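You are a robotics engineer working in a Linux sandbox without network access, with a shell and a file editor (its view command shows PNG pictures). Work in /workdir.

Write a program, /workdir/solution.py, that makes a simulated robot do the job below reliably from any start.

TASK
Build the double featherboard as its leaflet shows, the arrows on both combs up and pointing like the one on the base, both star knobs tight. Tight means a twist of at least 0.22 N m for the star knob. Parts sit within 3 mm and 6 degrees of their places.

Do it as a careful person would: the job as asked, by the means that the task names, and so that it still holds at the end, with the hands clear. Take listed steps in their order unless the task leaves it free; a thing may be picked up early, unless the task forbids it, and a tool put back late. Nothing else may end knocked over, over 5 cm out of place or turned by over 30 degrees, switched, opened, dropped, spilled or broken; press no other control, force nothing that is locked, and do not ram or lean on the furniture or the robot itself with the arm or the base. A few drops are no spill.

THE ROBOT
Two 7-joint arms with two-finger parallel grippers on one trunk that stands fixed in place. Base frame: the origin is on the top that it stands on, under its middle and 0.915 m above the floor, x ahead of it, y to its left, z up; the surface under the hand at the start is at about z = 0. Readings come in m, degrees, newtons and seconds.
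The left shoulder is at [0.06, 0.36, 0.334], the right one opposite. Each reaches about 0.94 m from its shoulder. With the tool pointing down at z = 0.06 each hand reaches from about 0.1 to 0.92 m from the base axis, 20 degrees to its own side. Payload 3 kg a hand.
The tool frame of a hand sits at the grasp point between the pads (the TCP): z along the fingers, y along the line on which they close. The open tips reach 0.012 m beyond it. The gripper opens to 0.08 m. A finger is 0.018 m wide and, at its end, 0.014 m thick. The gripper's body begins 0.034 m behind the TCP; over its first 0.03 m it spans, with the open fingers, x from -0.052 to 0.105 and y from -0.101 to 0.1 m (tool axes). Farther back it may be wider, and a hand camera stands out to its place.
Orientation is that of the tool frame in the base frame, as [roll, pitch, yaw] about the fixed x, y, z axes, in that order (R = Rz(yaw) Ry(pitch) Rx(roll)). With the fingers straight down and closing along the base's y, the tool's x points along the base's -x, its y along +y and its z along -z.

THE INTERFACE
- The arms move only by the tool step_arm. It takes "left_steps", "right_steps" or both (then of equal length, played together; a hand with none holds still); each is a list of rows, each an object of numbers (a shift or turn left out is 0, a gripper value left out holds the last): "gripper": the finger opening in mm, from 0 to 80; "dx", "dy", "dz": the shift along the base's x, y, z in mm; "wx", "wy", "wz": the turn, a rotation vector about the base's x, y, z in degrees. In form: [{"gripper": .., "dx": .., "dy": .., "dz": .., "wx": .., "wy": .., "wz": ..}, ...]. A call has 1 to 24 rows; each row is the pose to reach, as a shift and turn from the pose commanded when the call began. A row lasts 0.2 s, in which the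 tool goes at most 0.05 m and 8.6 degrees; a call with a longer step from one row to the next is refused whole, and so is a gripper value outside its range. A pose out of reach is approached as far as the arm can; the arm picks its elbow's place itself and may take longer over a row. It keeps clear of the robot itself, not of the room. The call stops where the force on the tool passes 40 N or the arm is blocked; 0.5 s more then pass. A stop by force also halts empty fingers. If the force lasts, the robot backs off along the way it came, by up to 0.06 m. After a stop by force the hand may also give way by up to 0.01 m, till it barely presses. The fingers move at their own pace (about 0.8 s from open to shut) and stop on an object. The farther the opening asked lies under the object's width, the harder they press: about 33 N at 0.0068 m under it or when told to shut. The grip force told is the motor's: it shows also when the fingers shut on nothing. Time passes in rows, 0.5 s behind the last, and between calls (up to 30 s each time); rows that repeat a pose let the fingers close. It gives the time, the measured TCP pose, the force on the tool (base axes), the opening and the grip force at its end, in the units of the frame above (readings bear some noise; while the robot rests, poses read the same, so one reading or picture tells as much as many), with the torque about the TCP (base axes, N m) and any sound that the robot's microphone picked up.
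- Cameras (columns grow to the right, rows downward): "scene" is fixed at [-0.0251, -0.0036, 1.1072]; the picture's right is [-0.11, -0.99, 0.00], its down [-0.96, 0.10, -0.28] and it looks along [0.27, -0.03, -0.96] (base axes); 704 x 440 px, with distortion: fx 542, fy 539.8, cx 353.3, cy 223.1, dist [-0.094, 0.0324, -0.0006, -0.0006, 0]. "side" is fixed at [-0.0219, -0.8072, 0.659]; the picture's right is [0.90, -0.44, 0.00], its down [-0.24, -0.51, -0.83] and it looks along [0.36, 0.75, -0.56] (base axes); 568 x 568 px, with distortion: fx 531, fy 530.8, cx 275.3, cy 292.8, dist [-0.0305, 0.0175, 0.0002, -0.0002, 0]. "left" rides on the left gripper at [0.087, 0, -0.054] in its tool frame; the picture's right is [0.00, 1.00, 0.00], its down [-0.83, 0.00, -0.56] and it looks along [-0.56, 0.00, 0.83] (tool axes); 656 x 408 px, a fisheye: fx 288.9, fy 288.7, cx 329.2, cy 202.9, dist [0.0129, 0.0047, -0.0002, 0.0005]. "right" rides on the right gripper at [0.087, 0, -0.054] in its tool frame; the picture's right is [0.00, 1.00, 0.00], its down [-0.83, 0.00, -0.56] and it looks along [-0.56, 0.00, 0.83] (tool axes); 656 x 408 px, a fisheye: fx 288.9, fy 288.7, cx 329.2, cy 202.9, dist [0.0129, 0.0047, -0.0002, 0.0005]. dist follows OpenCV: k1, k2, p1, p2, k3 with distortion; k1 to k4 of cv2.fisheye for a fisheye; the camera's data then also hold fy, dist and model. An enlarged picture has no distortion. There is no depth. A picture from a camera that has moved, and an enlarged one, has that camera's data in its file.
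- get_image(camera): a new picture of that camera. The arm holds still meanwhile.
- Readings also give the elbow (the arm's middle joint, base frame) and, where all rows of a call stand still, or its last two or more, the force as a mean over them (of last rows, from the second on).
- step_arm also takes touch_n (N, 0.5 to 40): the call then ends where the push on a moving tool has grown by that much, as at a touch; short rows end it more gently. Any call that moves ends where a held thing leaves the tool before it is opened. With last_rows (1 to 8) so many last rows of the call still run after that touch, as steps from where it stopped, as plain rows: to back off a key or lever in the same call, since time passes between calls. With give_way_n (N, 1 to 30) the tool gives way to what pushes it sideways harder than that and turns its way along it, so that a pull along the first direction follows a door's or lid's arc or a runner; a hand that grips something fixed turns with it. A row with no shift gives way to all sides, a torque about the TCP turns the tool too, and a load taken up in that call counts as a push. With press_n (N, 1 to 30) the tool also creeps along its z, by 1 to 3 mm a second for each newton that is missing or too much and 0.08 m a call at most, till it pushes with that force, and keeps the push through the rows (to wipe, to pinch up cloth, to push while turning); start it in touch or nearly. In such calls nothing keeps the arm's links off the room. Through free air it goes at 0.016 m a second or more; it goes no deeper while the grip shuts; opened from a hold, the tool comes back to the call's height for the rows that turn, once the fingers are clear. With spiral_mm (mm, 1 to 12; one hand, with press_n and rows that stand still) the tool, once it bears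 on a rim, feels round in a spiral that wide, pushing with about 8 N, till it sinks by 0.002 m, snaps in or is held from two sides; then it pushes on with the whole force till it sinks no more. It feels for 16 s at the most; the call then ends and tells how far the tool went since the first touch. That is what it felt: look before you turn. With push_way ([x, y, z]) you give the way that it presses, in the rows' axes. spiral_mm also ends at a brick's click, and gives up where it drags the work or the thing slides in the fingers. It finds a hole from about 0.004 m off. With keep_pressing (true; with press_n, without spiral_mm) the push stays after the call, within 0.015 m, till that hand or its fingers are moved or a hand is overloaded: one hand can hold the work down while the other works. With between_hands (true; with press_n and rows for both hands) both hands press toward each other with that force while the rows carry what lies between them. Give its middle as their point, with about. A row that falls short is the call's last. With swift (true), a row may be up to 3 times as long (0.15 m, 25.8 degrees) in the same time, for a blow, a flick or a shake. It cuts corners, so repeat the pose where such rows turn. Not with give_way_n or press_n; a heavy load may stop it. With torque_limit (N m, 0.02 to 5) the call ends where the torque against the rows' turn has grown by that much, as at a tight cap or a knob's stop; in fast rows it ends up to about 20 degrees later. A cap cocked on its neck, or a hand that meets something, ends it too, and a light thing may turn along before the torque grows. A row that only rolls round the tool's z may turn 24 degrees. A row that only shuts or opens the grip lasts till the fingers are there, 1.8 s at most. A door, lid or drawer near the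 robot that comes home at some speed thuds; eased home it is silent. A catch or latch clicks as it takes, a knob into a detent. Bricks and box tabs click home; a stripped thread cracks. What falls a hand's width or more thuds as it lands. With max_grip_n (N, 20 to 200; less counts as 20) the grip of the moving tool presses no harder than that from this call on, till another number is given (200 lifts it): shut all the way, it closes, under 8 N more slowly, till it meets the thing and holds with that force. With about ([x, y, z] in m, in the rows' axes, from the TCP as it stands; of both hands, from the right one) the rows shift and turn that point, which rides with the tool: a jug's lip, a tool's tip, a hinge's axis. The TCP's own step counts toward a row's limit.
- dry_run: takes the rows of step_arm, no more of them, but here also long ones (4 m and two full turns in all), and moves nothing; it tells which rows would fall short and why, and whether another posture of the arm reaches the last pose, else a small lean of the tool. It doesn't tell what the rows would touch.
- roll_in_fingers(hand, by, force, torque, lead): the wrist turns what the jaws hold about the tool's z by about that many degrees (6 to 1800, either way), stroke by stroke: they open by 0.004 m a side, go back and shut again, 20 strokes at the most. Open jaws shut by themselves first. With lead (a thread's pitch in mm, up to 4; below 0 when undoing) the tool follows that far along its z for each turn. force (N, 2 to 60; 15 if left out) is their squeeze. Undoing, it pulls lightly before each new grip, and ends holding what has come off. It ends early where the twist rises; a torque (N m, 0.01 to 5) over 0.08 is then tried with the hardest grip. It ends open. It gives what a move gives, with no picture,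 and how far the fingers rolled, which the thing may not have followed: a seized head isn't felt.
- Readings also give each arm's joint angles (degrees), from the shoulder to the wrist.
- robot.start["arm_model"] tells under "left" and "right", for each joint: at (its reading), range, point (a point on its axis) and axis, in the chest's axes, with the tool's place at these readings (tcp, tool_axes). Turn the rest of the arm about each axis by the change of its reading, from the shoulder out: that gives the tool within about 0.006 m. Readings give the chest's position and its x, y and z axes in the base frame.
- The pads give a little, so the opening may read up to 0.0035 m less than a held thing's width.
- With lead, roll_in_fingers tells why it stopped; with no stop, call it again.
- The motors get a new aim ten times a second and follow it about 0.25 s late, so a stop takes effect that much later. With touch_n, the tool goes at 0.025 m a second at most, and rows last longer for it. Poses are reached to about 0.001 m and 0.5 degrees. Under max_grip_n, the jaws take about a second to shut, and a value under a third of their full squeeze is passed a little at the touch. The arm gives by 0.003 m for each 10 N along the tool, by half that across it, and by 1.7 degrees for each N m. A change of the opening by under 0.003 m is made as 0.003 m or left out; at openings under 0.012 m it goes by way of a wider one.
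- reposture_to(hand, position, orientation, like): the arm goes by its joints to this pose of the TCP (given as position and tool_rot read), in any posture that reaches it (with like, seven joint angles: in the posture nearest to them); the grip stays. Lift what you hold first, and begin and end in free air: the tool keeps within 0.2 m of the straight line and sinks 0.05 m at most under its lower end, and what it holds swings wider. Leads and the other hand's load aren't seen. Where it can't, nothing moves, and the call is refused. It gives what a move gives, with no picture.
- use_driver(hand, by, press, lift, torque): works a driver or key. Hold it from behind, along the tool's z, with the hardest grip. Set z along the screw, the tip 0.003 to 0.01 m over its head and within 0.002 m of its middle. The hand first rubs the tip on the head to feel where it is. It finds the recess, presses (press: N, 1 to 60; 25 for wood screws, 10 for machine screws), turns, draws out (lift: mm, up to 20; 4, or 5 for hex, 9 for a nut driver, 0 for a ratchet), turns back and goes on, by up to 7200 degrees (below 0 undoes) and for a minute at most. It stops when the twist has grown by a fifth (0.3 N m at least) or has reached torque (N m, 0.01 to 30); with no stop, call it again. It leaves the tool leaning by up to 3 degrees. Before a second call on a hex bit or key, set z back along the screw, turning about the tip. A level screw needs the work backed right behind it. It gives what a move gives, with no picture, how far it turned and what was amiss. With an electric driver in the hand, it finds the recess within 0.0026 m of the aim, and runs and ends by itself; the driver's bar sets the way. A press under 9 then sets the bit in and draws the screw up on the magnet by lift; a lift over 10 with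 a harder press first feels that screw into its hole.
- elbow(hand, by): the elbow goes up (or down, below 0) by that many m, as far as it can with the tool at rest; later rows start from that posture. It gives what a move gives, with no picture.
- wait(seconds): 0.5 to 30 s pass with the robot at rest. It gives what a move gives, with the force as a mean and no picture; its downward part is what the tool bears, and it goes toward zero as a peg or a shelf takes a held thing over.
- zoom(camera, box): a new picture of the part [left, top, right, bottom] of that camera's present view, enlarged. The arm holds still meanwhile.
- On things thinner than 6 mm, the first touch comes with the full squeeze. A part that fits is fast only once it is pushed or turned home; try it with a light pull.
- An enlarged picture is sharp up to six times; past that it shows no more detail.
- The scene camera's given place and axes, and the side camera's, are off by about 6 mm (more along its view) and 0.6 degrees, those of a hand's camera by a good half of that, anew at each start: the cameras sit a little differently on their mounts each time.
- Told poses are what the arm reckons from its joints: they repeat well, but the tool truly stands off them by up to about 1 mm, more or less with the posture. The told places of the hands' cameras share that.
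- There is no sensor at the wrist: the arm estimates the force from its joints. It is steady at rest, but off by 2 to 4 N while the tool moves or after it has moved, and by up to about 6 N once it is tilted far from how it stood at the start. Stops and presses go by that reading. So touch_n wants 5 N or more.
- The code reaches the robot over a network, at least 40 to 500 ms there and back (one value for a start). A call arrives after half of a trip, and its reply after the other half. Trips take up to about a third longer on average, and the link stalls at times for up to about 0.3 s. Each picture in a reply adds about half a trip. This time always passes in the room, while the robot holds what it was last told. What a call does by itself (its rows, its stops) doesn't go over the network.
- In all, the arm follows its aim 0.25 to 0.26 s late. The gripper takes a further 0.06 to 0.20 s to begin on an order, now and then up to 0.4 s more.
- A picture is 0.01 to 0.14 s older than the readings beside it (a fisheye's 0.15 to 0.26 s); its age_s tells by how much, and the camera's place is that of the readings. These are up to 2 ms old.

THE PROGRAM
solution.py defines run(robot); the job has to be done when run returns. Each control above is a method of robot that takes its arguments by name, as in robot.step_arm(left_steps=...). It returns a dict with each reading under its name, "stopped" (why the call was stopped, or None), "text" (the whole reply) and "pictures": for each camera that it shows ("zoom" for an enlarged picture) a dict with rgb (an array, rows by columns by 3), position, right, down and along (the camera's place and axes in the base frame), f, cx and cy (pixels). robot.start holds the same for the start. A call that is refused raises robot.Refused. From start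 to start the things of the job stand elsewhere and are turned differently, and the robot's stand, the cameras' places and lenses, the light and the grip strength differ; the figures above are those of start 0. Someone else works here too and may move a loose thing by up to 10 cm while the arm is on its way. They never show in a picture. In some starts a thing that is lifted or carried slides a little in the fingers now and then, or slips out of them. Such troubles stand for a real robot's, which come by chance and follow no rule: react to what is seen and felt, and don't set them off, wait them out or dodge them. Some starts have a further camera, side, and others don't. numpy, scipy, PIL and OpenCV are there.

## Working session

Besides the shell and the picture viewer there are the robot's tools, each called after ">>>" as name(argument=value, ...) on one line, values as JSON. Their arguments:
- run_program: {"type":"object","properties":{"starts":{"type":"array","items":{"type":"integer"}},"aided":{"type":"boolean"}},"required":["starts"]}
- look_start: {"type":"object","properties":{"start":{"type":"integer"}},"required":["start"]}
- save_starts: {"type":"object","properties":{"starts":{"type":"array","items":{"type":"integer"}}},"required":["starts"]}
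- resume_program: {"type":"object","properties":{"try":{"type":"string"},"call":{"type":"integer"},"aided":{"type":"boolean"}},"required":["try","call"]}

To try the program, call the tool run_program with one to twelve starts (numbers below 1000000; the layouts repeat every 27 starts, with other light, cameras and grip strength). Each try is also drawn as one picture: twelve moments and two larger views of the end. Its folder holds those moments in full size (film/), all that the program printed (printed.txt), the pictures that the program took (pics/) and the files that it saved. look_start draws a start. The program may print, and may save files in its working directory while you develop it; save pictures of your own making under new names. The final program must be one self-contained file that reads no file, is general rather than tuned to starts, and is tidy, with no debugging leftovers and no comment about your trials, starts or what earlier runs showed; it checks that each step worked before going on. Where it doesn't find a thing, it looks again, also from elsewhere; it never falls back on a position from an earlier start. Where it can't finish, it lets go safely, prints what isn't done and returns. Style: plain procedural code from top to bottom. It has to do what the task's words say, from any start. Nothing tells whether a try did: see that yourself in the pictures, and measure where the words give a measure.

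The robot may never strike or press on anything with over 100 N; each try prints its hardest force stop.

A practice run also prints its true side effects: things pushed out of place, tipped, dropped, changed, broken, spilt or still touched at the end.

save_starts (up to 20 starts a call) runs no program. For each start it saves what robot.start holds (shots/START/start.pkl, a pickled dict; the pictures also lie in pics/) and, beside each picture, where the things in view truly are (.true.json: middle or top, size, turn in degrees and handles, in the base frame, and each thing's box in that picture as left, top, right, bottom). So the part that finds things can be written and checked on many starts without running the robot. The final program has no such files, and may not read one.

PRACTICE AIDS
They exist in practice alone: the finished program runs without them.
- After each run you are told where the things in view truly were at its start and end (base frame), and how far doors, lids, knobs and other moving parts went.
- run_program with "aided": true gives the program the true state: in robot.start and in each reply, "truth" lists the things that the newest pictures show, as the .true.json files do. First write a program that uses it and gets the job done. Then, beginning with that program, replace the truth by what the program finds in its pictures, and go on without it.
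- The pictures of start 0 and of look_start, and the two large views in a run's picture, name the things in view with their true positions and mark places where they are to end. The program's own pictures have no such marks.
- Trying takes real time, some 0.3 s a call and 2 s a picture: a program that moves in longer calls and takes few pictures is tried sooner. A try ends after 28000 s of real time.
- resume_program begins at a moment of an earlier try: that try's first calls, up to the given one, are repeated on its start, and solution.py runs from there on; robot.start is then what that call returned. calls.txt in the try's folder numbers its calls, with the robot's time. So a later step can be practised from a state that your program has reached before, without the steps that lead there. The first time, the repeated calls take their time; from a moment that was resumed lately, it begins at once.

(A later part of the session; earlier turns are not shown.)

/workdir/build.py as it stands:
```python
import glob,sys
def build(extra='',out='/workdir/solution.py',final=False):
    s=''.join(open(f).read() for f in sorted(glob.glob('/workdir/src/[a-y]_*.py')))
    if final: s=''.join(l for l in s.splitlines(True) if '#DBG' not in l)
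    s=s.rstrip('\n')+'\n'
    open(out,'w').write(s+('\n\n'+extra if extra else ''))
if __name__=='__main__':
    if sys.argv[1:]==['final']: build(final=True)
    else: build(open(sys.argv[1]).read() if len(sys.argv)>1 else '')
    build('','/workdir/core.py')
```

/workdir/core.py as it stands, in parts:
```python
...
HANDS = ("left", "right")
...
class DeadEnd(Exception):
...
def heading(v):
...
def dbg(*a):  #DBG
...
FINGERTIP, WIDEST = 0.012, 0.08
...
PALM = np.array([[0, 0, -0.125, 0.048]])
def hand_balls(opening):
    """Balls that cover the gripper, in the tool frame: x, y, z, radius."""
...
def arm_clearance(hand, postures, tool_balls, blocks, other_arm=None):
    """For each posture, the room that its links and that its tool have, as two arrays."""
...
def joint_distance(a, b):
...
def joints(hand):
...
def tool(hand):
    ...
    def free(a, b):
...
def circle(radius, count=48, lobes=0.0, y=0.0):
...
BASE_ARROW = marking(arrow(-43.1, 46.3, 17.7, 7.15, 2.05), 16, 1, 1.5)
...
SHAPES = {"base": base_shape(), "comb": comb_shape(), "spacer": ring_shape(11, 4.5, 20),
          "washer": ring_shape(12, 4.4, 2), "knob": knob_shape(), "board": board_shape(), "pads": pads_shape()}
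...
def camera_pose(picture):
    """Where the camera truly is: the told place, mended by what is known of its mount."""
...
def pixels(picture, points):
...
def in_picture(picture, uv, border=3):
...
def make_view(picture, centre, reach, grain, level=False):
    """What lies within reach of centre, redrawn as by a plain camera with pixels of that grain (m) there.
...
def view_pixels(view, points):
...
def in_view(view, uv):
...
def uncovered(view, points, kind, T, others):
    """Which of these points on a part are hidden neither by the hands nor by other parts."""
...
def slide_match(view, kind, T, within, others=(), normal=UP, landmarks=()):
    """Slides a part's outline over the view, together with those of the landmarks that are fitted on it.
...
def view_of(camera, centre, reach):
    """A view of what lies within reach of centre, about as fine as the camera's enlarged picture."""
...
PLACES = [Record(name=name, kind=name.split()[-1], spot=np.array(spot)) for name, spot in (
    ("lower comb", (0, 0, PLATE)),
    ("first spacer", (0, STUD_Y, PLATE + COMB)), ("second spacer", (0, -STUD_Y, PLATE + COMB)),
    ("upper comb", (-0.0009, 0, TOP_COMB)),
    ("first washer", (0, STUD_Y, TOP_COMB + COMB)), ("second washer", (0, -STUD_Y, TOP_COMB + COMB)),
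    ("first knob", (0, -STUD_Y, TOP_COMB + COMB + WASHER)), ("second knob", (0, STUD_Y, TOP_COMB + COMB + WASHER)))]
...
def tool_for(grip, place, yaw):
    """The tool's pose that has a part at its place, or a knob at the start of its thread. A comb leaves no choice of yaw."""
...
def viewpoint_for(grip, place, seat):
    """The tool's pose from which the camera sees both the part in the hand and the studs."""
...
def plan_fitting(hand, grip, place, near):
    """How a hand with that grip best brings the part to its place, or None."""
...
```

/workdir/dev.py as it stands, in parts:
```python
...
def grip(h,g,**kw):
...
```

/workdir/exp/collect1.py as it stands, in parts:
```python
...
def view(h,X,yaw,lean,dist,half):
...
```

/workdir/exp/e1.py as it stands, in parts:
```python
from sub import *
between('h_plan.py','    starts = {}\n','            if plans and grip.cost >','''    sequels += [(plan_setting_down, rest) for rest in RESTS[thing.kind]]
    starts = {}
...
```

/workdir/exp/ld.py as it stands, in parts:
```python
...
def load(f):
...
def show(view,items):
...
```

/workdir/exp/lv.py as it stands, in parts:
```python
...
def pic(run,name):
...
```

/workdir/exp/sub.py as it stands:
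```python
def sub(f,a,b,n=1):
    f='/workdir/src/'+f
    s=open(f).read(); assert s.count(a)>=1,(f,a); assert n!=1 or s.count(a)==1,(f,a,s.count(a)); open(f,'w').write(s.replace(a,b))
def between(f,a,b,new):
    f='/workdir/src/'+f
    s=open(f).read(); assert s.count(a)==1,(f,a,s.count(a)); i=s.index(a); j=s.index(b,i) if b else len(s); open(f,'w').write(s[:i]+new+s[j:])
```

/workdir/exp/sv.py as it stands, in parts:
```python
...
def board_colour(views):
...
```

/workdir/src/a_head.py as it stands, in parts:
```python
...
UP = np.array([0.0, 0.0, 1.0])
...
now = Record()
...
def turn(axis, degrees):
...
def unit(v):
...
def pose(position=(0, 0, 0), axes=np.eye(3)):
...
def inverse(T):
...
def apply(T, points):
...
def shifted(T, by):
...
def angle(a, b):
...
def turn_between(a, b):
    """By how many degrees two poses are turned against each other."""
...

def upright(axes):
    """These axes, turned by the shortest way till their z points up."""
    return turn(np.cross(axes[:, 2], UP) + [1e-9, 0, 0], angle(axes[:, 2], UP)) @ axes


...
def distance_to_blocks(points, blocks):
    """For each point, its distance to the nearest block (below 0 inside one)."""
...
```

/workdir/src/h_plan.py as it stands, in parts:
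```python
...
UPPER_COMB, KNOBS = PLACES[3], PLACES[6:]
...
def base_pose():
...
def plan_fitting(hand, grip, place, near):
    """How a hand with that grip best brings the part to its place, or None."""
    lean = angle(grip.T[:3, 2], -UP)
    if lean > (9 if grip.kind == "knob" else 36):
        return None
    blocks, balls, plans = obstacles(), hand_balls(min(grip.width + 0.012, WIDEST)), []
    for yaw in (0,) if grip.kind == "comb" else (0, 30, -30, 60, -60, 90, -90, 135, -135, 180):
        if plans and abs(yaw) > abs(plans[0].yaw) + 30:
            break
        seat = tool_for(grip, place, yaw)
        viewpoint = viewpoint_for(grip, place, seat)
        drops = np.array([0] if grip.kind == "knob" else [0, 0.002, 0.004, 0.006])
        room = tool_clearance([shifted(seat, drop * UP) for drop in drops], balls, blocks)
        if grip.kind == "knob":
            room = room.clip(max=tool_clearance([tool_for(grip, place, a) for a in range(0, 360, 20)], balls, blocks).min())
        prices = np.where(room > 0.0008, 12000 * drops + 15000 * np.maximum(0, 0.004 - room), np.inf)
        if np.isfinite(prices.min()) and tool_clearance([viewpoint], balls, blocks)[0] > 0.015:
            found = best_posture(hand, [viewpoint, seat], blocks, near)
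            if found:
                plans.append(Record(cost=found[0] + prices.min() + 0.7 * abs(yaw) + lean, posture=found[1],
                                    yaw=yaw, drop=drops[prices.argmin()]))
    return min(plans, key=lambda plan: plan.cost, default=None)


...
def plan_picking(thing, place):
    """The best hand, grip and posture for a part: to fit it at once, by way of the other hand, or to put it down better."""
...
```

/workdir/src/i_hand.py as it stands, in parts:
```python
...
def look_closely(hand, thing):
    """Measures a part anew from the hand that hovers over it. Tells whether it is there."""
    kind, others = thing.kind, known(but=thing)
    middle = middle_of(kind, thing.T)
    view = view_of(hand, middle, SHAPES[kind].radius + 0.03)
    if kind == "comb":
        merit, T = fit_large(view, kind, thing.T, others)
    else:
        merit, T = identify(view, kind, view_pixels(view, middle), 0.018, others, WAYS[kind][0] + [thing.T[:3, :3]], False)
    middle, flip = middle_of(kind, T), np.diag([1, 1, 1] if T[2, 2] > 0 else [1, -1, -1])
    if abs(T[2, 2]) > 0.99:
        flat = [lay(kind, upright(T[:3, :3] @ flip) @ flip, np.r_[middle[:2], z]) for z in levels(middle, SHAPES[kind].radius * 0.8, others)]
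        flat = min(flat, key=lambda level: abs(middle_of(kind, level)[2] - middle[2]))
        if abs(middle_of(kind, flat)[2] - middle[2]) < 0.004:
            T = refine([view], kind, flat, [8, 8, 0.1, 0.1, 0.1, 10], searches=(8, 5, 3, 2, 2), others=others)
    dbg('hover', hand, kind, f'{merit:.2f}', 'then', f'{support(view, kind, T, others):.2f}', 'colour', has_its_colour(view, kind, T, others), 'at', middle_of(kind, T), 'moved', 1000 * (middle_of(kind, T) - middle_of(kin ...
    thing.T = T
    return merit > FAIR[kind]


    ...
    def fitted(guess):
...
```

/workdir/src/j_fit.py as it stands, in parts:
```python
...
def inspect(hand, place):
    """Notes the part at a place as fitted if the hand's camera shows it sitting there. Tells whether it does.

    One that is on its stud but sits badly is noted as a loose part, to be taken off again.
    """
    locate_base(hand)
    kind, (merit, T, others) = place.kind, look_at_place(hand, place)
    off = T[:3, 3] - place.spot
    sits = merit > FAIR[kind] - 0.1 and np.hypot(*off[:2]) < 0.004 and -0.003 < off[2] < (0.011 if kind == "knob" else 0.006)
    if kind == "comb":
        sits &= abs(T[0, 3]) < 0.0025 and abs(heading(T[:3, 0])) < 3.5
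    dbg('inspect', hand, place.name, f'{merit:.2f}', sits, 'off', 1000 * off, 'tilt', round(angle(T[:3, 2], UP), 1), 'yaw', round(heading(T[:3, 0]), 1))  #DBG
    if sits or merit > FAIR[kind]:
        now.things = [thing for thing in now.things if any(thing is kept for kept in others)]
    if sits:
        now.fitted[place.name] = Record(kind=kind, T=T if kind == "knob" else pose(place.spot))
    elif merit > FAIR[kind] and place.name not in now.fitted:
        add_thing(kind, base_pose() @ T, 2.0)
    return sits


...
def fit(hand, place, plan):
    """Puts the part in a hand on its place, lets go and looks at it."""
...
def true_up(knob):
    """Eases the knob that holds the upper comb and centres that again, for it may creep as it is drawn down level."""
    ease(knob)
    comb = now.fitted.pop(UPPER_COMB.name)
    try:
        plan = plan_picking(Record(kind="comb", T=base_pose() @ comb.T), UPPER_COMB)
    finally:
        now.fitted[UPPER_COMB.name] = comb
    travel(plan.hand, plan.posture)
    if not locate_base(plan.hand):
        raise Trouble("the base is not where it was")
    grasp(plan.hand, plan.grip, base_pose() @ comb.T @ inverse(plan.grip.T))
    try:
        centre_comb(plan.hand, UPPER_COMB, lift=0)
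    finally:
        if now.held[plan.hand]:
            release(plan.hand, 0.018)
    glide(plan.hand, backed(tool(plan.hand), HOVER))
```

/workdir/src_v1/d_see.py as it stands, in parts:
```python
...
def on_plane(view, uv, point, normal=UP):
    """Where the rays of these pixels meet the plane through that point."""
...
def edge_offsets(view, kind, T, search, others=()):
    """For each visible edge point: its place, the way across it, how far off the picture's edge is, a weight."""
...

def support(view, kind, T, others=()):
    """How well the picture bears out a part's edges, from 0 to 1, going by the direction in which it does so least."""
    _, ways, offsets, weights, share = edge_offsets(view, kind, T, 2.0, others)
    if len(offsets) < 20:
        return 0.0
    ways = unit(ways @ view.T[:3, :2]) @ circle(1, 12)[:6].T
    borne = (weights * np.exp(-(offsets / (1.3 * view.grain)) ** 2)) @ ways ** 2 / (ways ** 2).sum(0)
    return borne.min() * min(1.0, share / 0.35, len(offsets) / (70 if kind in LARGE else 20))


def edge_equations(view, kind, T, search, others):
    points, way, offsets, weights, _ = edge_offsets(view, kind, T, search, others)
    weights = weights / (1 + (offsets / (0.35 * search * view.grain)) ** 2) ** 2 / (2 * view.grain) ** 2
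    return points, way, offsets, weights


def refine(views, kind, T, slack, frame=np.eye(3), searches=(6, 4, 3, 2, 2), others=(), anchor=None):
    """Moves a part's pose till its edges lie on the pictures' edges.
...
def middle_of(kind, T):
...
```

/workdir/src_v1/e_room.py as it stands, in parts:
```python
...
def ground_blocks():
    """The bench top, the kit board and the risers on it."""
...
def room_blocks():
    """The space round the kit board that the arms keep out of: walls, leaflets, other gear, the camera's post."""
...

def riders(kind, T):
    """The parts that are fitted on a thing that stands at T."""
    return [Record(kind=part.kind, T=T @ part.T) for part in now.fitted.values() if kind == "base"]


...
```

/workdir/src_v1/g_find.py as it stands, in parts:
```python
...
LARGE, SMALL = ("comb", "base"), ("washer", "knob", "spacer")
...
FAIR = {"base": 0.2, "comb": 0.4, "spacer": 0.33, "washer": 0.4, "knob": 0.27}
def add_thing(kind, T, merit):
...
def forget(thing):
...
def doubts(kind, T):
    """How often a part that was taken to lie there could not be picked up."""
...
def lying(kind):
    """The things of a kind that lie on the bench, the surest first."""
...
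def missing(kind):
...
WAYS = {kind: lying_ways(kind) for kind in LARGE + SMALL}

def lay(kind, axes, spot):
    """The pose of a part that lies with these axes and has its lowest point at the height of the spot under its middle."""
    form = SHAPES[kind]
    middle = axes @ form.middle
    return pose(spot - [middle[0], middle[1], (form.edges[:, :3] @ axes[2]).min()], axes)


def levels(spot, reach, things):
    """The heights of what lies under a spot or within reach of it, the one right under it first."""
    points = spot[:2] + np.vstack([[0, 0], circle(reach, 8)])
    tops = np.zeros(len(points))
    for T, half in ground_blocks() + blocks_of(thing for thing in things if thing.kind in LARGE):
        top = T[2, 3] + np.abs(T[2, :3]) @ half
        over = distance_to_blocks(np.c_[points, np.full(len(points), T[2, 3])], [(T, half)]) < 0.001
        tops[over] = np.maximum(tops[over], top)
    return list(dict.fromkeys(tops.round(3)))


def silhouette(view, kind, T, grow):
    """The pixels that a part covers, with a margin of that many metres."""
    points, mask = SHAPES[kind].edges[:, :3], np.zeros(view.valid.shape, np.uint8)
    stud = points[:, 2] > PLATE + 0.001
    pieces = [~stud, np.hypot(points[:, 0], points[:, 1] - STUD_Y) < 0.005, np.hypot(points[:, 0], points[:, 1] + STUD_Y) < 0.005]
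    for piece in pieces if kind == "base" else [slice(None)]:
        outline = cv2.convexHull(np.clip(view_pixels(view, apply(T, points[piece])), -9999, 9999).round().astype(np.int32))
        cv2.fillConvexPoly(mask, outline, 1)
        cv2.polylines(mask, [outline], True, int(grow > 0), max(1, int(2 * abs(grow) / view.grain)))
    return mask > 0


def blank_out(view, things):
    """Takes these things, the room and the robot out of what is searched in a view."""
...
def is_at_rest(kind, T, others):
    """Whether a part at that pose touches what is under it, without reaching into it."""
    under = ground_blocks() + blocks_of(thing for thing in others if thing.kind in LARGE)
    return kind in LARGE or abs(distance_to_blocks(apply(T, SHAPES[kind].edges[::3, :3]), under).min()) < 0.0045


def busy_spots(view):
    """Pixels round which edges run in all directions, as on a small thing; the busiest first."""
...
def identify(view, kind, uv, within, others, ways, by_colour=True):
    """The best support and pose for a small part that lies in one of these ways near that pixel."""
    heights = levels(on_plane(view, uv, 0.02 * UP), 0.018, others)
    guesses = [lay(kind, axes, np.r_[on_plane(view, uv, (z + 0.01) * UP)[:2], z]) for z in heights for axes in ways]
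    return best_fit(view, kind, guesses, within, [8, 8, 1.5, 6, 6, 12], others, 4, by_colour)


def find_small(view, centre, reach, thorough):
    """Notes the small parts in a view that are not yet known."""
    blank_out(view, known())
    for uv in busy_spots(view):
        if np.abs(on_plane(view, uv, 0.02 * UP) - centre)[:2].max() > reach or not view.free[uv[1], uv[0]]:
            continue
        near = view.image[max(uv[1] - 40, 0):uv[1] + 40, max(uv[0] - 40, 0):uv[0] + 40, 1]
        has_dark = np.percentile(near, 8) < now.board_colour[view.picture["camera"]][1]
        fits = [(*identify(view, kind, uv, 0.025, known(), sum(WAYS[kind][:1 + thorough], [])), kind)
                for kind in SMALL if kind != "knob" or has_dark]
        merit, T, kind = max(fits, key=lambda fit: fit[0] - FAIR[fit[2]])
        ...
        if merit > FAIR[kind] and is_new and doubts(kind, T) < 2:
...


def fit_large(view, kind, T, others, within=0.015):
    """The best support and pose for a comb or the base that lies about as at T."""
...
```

```bash
cd /workdir/exp; export OMP_NUM_THREADS=1 OPENBLAS_NUM_THREADS=1; cat > _x.py <<'EOF'
from sub import *
between('d_see.py','def support(view','def edge_equations','''def support(view, kind, T, others=()):
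    """How well the picture bears out a part's edges, from 0 to 1, going by the direction in which it does so least."""
    points, ways, offsets, weights, share = edge_offsets(view, kind, T, 2.0, others)
    if len(offsets) < 20:
        return 0.0
    compass, borne = view.T[:3, :2] @ circle(1, 12).T, weights * np.exp(-(offsets / (1.3 * view.grain)) ** 2)
    directions = unit(ways @ compass) ** 2
    least = (borne @ directions / directions.sum(0)).min()
    if kind == "spacer":
        # Any corner in the picture bears out half of its boxy outline, so each half has to do its share.
        halves = (points - points.mean(0)) @ compass > 0
        least = min(least, 1.4 * (borne @ halves / halves.sum(0)).min())
    return least * min(1.0, share / 0.35, len(offsets) / (70 if kind in LARGE else 20))


''')
between('e_room.py','def riders(kind, T):',None,'''def riders(kind, T, level=False):
    """The parts that are fitted on a thing that stands at T: as they were last seen, or else pressed level."""
    return [Record(kind=part.kind, T=T @ (pose(part.spot) if level and part.kind == "comb" else part.T))
            for part in now.fitted.values() if kind == "base"]


def known(but=None, level=False):
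    """All parts whose places are known, except those in the hands."""
    things = [thing for thing in now.things if thing is not but]
    return things + [part for thing in things for part in riders(thing.kind, thing.T, level)]


def blocks_of(things):
    return [(thing.T @ T, half) for thing in things for T, half in SHAPES[thing.kind].blocks]


def obstacles(but=None, level=False):
    return ground_blocks() + room_blocks() + blocks_of(known(but, level))


def bearers(things):
    """The blocks on which a small part may lie."""
    return ground_blocks() + blocks_of(thing for thing in things if thing.kind in LARGE)
''')
sub('h_plan.py','blocks, balls, plans = obstacles(), hand_balls(min(grip.width + 0.012, WIDEST)), []','blocks, balls, plans = obstacles(level=True), hand_balls(min(grip.width + 0.012, WIDEST)), []')
sub('j_fit.py','Record(kind=kind, T=T if kind == "knob" else pose(place.spot))','Record(kind=kind, spot=place.spot, T=T if kind in ("knob", "comb") else pose(place.spot))')
sub('j_fit.py','''    comb = now.fitted.pop(UPPER_COMB.name)
    try:
        plan = plan_picking(Record(kind="comb", T=base_pose() @ comb.T), UPPER_COMB)
''','''    comb = now.fitted.pop(UPPER_COMB.name)
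    comb.T = pose(comb.spot)
    try:
        plan = plan_picking(Record(kind="comb", T=base_pose() @ comb.T), UPPER_COMB)
''')
between('g_find.py','def levels(spot','def silhouette','''def surfaces(spot, way, reach, things):
    """What is met on coming down that way through a spot, or within reach of it: frames that have their z off the surface."""
    points = spot + np.c_[np.vstack([[0, 0], circle(reach, 8)]), np.zeros(9)]
    heights, frames = np.full(len(points), -9.0), [None] * len(points)
    for T, half in bearers(things):
        k = np.abs(T[2, :3]).argmax()
        normal = T[:3, k] * np.sign(T[2, k])
        face = T[:3, 3] + half[k] * normal
        hits = points + ((face - points) @ normal)[:, None] * way / (way @ normal)
        frame = pose(hits[0], upright(T[:3, [k - 2, k - 1, k]] * [1, np.sign(T[2, k]), np.sign(T[2, k])]).T)
        frame[:3, :3] = turn(np.cross(UP, normal) + [1e-9, 0, 0], angle(UP, normal))
        for i in np.flatnonzero((distance_to_blocks(hits, [(T, half)]) < 0.001) & (hits[:, 2] > heights)):
            heights[i], frames[i] = hits[i, 2], frame
    return list({round(frame[2, 3], 3): frame for frame in frames if frame is not None}.values())


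''')
sub('g_find.py','''        frame = pose(hits[0], upright(T[:3, [k - 2, k - 1, k]] * [1, np.sign(T[2, k]), np.sign(T[2, k])]).T)
        frame[:3, :3] = turn(np.cross(UP, normal) + [1e-9, 0, 0], angle(UP, normal))
''','')
sub('g_find.py','heights[i], frames[i] = hits[i, 2], frame','heights[i], frames[i] = hits[i, 2], pose(hits[0], swing(UP, normal))')
sub('a_head.py','''def upright(axes):
    """These axes, turned by the shortest way till their z points up."""
    return turn(np.cross(axes[:, 2], UP) + [1e-9, 0, 0], angle(axes[:, 2], UP)) @ axes
''','''def swing(a, b):
    """The shortest turn that takes direction a to b."""
    return turn(np.cross(a, b) + [1e-9, 0, 0], angle(a, b))


def upright(axes):
    return swing(axes[:, 2], UP) @ axes
''')
sub('g_find.py','''def lay(kind, axes, spot):''','''def lay(kind, axes, spot=np.zeros(3)):''')
sub('g_find.py','''    under = ground_blocks() + blocks_of(thing for thing in others if thing.kind in LARGE)
    return kind in LARGE or abs(distance_to_blocks(apply(T, SHAPES[kind].edges[::3, :3]), under).min()) < 0.0045
''','''    return kind in LARGE or abs(distance_to_blocks(apply(T, SHAPES[kind].edges[::3, :3]), bearers(others)).min()) < 0.0045
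''')
sub('g_find.py','''    heights = levels(on_plane(view, uv, 0.02 * UP), 0.018, others)
    guesses = [lay(kind, axes, np.r_[on_plane(view, uv, (z + 0.01) * UP)[:2], z]) for z in heights for axes in ways]
''','''    spot = on_plane(view, uv, 0.02 * UP)
    back = unit(view.T[:3, 3] - spot)
    under_middle = SHAPES[kind].middle[2] * (back / back[2] - UP)
    guesses = [shifted(ground, under_middle) @ lay(kind, axes) for ground in surfaces(spot, back, 0.018, others) for axes in ways]
''')
between('g_find.py','def find_small(view','def fit_large','''def find_small(view, centre, reach, thorough, on_top=False):
    """Notes the small parts in a view that are not yet known: those beside the large parts, or also those on top of them."""
    blank_out(view, [thing for thing in known() if thing.kind in SMALL or not on_top])
    for uv in busy_spots(view):
        kinds = [kind for kind in SMALL if not on_top or missing(kind) > 0]
        if np.abs(on_plane(view, uv, centre) - centre)[:2].max() > reach or not view.free[uv[1], uv[0]]:
            continue
        near = view.image[max(uv[1] - 40, 0):uv[1] + 40, max(uv[0] - 40, 0):uv[0] + 40, 1]
        has_dark = np.percentile(near, 8) < now.board_colour[view.picture["camera"]][1]
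        fits = [(*identify(view, kind, uv, 0.025, known(), sum(WAYS[kind][:1 + thorough], [])), kind)
                for kind in kinds if kind != "knob" or has_dark]
        merit, T, kind = max(fits, key=lambda fit: fit[0] - FAIR[fit[2]], default=(0, None, "knob"))
        if merit > FAIR[kind] and doubts(kind, T) < 2:
            if all(np.linalg.norm(middle_of(kind, T) - middle_of(thing.kind, thing.T)) > 0.012 for thing in known() if thing.kind in SMALL):
                blank_out(view, [add_thing(kind, T, merit)])


''')
between('i_hand.py','    middle, flip = middle_of','    dbg(','''    flip = np.diag([1, 1, 1] if T[2, 2] > 0 else [1, -1, -1])
    for ground in surfaces(middle_of(kind, T), UP, SHAPES[kind].radius * 0.8, others):
        on_ground = inverse(ground) @ T
        flat = ground @ lay(kind, upright(on_ground[:3, :3] @ flip) @ flip, middle_of(kind, on_ground) * [1, 1, 0])
        if turn_between(flat, T) < 8 and abs(middle_of(kind, flat)[2] - middle_of(kind, T)[2]) < 0.004:
            T = refine([view], kind, flat, [8, 8, 0.1, 0.1, 0.1, 10], ground[:3, :3], (8, 5, 3, 2, 2), others)
            break
''')
EOF
python3 _x.py; cd ..; python3 build.py; sed -n '/^def look_closely/,/^def look_at_held/p' src/i_hand.py | cut -c1-150; grep -n 'levels(' src/*
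```

```text
def look_closely(hand, thing):
    """Measures a part anew from the hand that hovers over it. Tells whether it is there."""
    kind, others = thing.kind, known(but=thing)
    middle = middle_of(kind, thing.T)
    view = view_of(hand, middle, SHAPES[kind].radius + 0.03)
    if kind == "comb":
        merit, T = fit_large(view, kind, thing.T, others)
    else:
        merit, T = identify(view, kind, view_pixels(view, middle), 0.018, others, WAYS[kind][0] + [thing.T[:3, :3]], False)
    flip = np.diag([1, 1, 1] if T[2, 2] > 0 else [1, -1, -1])
    for ground in surfaces(middle_of(kind, T), UP, SHAPES[kind].radius * 0.8, others):
        on_ground = inverse(ground) @ T
        flat = ground @ lay(kind, upright(on_ground[:3, :3] @ flip) @ flip, middle_of(kind, on_ground) * [1, 1, 0])
        if turn_between(flat, T) < 8 and abs(middle_of(kind, flat)[2] - middle_of(kind, T)[2]) < 0.004:
            T = refine([view], kind, flat, [8, 8, 0.1, 0.1, 0.1, 10], ground[:3, :3], (8, 5, 3, 2, 2), others)
            break
    dbg('hover', hand, kind, f'{merit:.2f}', 'then', f'{support(view, kind, T, others):.2f}', 'colour', has_its_colour(view, kind, T, others), 'at', m
    thing.T = T
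    return merit > FAIR[kind]


def look_at_held(hand):
```

```bash
cd /workdir/exp; export OMP_NUM_THREADS=1 OPENBLAS_NUM_THREADS=1; cat > _x.py <<'EOF'
from sub import *
sub('g_find.py','def lay(kind, axes, spot=np.zeros(3)):','def lay(kind, axes, spot=(0, 0, 0)):')
sub('g_find.py','return pose(spot - [middle[0], middle[1], (form.edges[:, :3] @ axes[2]).min()], axes)','return pose(spot - np.r_[middle[:2], (form.edges[:, :3] @ axes[2]).min()], axes)')
EOF
python3 _x.py; cd ..; python3 build.py; cd exp; cat > fake.py <<'EOF'
"""Offline stand-in for the cameras: serves the pictures that a run saved."""
from lv import *
import os,time
def setup(run,name,statefile=None,hand=None):
    d=glob.glob(f'/workdir/runs/{run}')[0]
    st=load(glob.glob(f'{d}/{statefile}*.pkl')[0])
    for k,p in now.fitted.items(): p.spot=[q.spot for q in PLACES if q.name==k][0]
    files=sorted(glob.glob(f'{d}/pics/*.png')); i=[k for k,f in enumerate(files) if os.path.basename(f).startswith(name)][0]
    full=pic(run,name); hand=hand or ('left' if 'left' in files[i] else 'right'); full['camera']=hand
    pics=[full]
    for f in files[max(i-8,0):i+14]:
        p=pic(run,os.path.basename(f)[:-4]); p['camera']=hand
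        if np.linalg.norm(np.array(p['position'])-full['position'])<0.002: pics.append(p)
    def close_up(camera,centre,reach):
        ring=centre+np.c_[circle(reach*0.75,8),np.zeros(8)]
        return max(pics,key=lambda p:(in_picture(p,pixels(p,ring)).mean(),p['f']))
    core.close_up=close_up; core.photo=lambda c:full; core.eye=lambda c:camera_pose(full); core.draw=lambda *a:None
    now.spot=np.zeros(3)
    return hand,full
def tell(): return [(t.kind,(1000*middle_of(t.kind,t.T)).round().astype(int).tolist(),round(angle(t.T[:3,2],UP)),round(float(t.merit),2)) for t in now.things]
EOF
ls ../runs/030_start81/*.pkl | tail -3; cat > c1.py <<'EOF'
from fake import *
hand,full=setup('030_start81','133',"v009")
print(tell()); now.held=dict.fromkeys(HANDS)
centre=np.array([0.308,-0.012,0.012])
overview=make_view(full,centre,0.29,0.19/110,level=True)
base=lying('base')[0]; forget(base); blank_out(overview,known())
t=time.time()
for tilt in (0,180,-90,-70,-110,90):
    r=[slide_match(overview,'comb',lay('comb',turn(UP,yaw)@turn([0,1,0],tilt),np.r_[centre[:2],0.02]),0.19) for yaw in range(0,360,4)]
    m,T=max(r,key=lambda x:x[0]); m2,T2=fit_large(view_of(hand,middle_of('comb',T),0.125),'comb',T,known())
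    print(tilt,round(m,2),middle_of('comb',T)*1000,heading(T[:3,1])-90,'->',round(m2,2),middle_of('comb',T2)*1000,angle(T2[:3,2],UP),time.time()-t)
v=view_of(hand,base.T[:3,3],0.125); print(fit_large(v,'base',base.T,known())[0],support(v,'base',base.T))
cv2.imwrite('/workdir/viz/a.png',show(v,[('base',base.T,())]))
EOF
python3 c1.py
```

```text
../runs/030_start81/v016_225_hover.pkl
../runs/030_start81/v017_231_hover.pkl
../runs/030_start81/v018_256_held.pkl
[('comb', [414, 234, 27], 179, 0.59), ('spacer', [311, -372, 22], 1, 0.71), ('spacer', [451, -343, 22], 1, 0.71), ('washer', [360, -238, 21], 0, 0.73), ('washer', [270, -238, 21], 0, 0.94), ('base', [286, 0, 27], 0, 0.52), ('comb', [362, -59, 19], 1, 0.79), ('knob', [212, -210, 24], 0, 0.65), ('knob', [409, -165, 24], 2, 0.6)]
0 0.26 [317.95 -33.56  27.  ] 0.0 -> 0.12 [320.63 -44.07  22.56] 6.224264580048661 1.5914180278778076
180 0.29 [261.56 -31.9   27.  ] 0.0 -> 0.35 [264.07 -35.91  29.54] 176.6287351611838 3.0504567623138428
-90 0.59 [298.62 -18.25  48.  ] -180.0 -> 0.59 [285.03 -21.94  61.8 ] 89.96242501743426 4.388661861419678
-70 0.41 [308.   -16.68  48.71] -180.0 -> 0.09 [308.36 -16.4   49.98] 70.67249165044404 5.640714406967163
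-110 0.43 [287.73 -18.24  48.71] -180.0 -> 0.21 [287.42 -18.65  45.  ] 110.82888518472832 7.044304609298706
90 0.6 [281.44 -27.63  48.  ] 0.0 -> 0.54 [284.2  -23.05  49.59] 89.47200229619943 8.421511888504028
0.49244228043114047 0.15149989700758273
```

```bash
cd /workdir; awk '/shove/{f=1} f' runs/030_start88/printed.txt | cut -c1-170 | sed -n '3,16p'; echo; awk '/\[917\] shove/{f=1} f' runs/030_start96/printed.txt | cut -c1-170 | sed -n '5,48p' | grep -v ' scan '; python3 mont.py 4 320 $(ls runs/030_start88/*_1[67]?_*.jpg | head -4) $(ls runs/030_start96/*_9[6-9]?_*.jpg | head -4)
```

```text
[134] scan left [ 0.3619 -0.0187  0.012 ] [('comb', [414, 334, 26], 179, 0.6), ('knob', [239, -270, 24], 1, 0.56), ('spacer', [325, 228, 22], 1, 0.78), ('base', [287, 99,
[157] base right 0.49 at [0.31   0.1002 0.0117] moved [0.1 0.9 0.1] yaw -0.0
[157] inspect right lower comb 0.07 False off [-0.1  0.2  2.1] tilt 8.7 yaw 0.1
[157] plan left comb plan_fitting lean 22 yaw -88 cost 153 291
[168] hover left comb 0.75 then 0.63 colour True at [ 0.3641 -0.0166  0.0189] moved [-0.   1.8  0.7] tilt 0
[178] grasp left comb True opening 0.0555 off [-0.2548 -0.4432  0.1325]
[184] base left 0.00 at [0.3097 0.1011 0.0117] moved [-0.2  0.9 -0.1] yaw 1.2
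[184] base left 0.00 at [0.3106 0.1001 0.0119] moved [ 0.655  -0.1366  0.1757] yaw -9.8
[184] base left 0.00 at [0.3108 0.1001 0.012 ] moved [ 0.8 -0.1  0.3] yaw 10.3
At the lower comb: the base is not where it was
[186] held left comb 0.59 0.59 shift [ 0.8 -0.7  1. ] turn [-0.0923  0.1711  0.1988]
[186] put down left comb tilt 2 at [ 0.3592 -0.2195  0.0219] lean 20
[206] scan left [0.31   0.1002 0.012 ] [('comb', [414, 334, 26], 179, 0.6), ('knob', [239, -270, 24], 1, 0.56), ('washer', [267, -138, 13], 1, 0.87), ('washer', [359, -13
[222] base right 0.43 at [0.31   0.1003 0.0117] moved [0.4 1.3 0.2] yaw 0.3

[965] inspect right upper comb 0.08 False off [0.5 0.1 2.7] tilt 13.2 yaw -0.1
[965] plan left comb plan_fitting lean 0 yaw -92 cost 106 170
[974] hover left comb 0.75 then 0.62 colour True at [0.3842 0.153  0.019 ] moved [-0.1  1.   0.6] tilt 0
[982] grasp left comb True opening 0.0555 off [ 0.2239 -0.4738  0.2253]
[986] base left 0.36 at [0.3093 0.1002 0.012 ] moved [-1.3  0.  -0.1] yaw 0.5
[986] held left comb 0.71 0.71 shift [-1.   0.2  0.9] turn [ 0.2 -0.2 -0.8]
[986] fitting left yaw 0 drop 0.0 cost 114
[990] base left 0.40 at [0.3084 0.101  0.0119] moved [-0.9  0.8 -0.1] yaw -0.1
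[990] held left comb 0.71 0.71 shift [-0.2001 -0.1709 -0.1998] turn [-0.0063 -0.088   0.4518]
[990] fitting left yaw 0 drop 0.0 cost 114
[993] base left 0.38 at [0.3085 0.1008 0.0119] moved [ 0.114  -0.2684  0.0129] yaw -0.7
[993] held left comb 0.71 0.71 shift [-0.0581 -0.1453 -0.1505] turn [ 0.0237 -0.0071  0.0098]
[993] fitting left yaw 0 drop 0.0 cost 118
[997] base left 0.38 at [0.3088 0.1006 0.0119] moved [ 0.2717 -0.1771  0.049 ] yaw -0.6
[997] held left comb 0.72 0.72 shift [-0.1672  0.2258  0.2836] turn [0.0389 0.0436 0.0218]
[997] fitting left yaw 0 drop 0.0 cost 133
At the upper comb: the comb does not go onto the stud
[1001] held left comb 0.70 0.70 shift [ 0.0933 -0.2904  0.4787] turn [-0.0437  0.1764  0.0464]
[1001] put down left comb tilt 0 at [0.4367 0.1798 0.0191] lean 0
[1039] base right 0.47 at [0.3107 0.1001 0.0122] moved [1.4 0.1 0.2] yaw 0.0
[1039] inspect right upper comb 0.07 False off [1.  0.  2.2] tilt 11.4 yaw 0.1
[1039] plan left comb plan_fitting lean 0 yaw -90 cost 52 102
[1048] hover left comb 0.77 then 0.69 colour True at [0.4375 0.1815 0.019 ] moved [-0.2  0.7  1.4] tilt 0
[1056] grasp left comb False opening 0.0735 off [0.1 0.7 9.8]
At the upper comb: the left hand got no proper hold of a comb
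[1085] base right 0.50 at [0.3102 0.1004 0.0122] moved [1.2 1.  0.7] yaw -0.1
[1085] inspect right upper comb 0.07 False off [-0.2  0.   3.8] tilt 17.9 yaw 0.2
[1085] plan left comb plan_fitting lean 1 yaw -92 cost 108 168
[1094] hover left comb 0.75 then 0.64 colour True at [0.4021 0.1386 0.019 ] moved [0.1 1.1 0.9] tilt 0
[1103] grasp left comb True opening 0.0555 off [ 0.2392 -0.2529  0.2173]
[1107] base left 0.41 at [0.3083 0.101  0.0118] moved [-1.9  0.6 -0.4] yaw -0.1
[1107] held left comb 0.70 0.70 shift [-0.6 -0.3  1.2] turn [ 0.4526  0.119  -0.1888]
[1107] fitting left yaw 0 drop 0.0 cost 157
[1111] base left 0.40 at [0.3085 0.101  0.0119] moved [ 0.1698 -0.0155  0.1732] yaw -0.3
[1111] held left comb 0.70 0.70 shift [-0.0786 -0.1046  0.2462] turn [0.175  0.0368 0.0461]
[1111] fitting left yaw 0 drop 0.0 cost 201
[1116] base left 0.41 at [0.3082 0.1007 0.0119] moved [-0.3011 -0.2763 -0.0135] yaw -0.4
[1116] held left comb 0.72 0.72 shift [-0.1409  0.0984 -0.4284] turn [-0.0064 -0.1181 -0.0194]
[1116] fitting left yaw 0 drop 0.0 cost -17
[1119] DROP upper comb 0.004 -0.005
At the upper comb: dropped on purpose
```

View /workdir/viz/a.png

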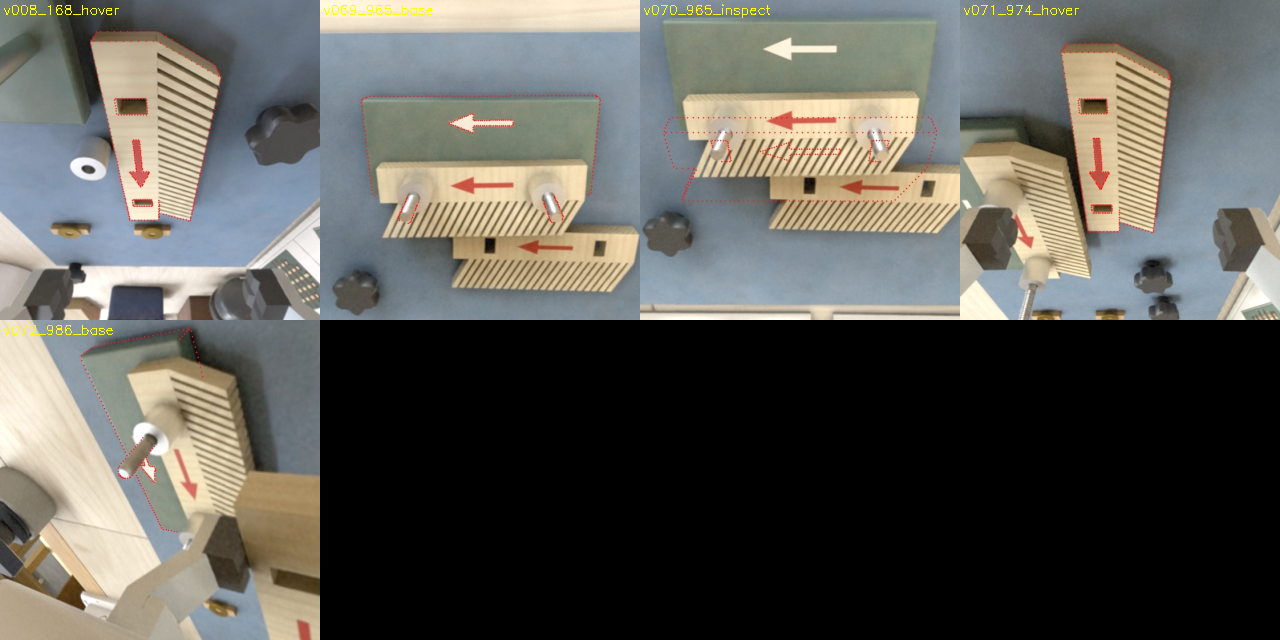

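```bash
cd /workdir/exp; export OMP_NUM_THREADS=1 OPENBLAS_NUM_THREADS=1; cat > c2.py <<'EOF'
from ld import *
def ld(p):
    d=load(glob.glob(p)[0])
    for k,q in now.fitted.items(): q.spot=[r.spot for r in PLACES if r.name==k][0]
    return d
d=ld('/workdir/runs/030_start88/v*_184_base.pkl'); kind,T,others=d['items'][0]; view=d['view']
rim=apply(T,BASE_ARROW[:,:3]); print('88',support(view,kind,T,others),in_view(view,view_pixels(view,rim)).sum(),uncovered(view,rim,'base',T,others).sum(),len(rim))
cv2.imwrite('/workdir/viz/a.png',show(view,d['items']))
for t in (986,990,993,997):
    d=ld(f'/workdir/runs/030_start96/v*_{t}_held.pkl'); hand='left'; grip=now.held[hand]
    plan=plan_fitting(hand,grip,PLACES[3],joints(hand))
    vp=viewpoint_for(grip,PLACES[3],tool_for(grip,PLACES[3],0))
    print(t,joints(hand),plan.posture,round(plan.cost),round(joint_distance(joints(hand),plan.posture)),1000*(tool(hand)[:3,3]-vp[:3,3]),turn_between(tool(hand),vp),[g[0].round(3) for g in arm_clearance(hand,joints(hand),PALM,obstacles())])
EOF
python3 c2.py
```

```text
88 0.057827946320564 73 0 73
986 [ 18.    0.5  12.3 154.5  -0.2  25.1 -59.6] [ 24.77   0.34   5.65 154.69  -0.05  25.06 -59.  ] -28 9 [ 1.72 -0.85  0.59] 0.643289774723556 [np.float64(0.125), np.float64(0.144)]
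990 [ 18.    0.2  12.3 154.7  -0.4  25.2 -59.5] [-48.4    0.66  78.48 154.75  -2.1   25.14 -59.  ] 147 85 [ 0.28  0.44 -0.33] 0.8921544790868154 [np.float64(0.124), np.float64(0.144)]
993 [ 18.    0.1  12.3 154.8  -0.4  25.2 -59.9] [-41.75   0.7   71.91 154.68  -2.16  25.04 -59.  ] 128 76 [-0.76  1.23 -0.46] 0.5436122039603726 [np.float64(0.124), np.float64(0.144)]
997 [ 18.    0.4  12.3 154.6  -0.7  25.2 -60.2] [-35.44   0.66  65.58 154.64  -2.01  25.03 -59.  ] 109 68 [-0.2   0.18 -0.4 ] 0.23140751994261108 [np.float64(0.124), np.float64(0.143)]
```

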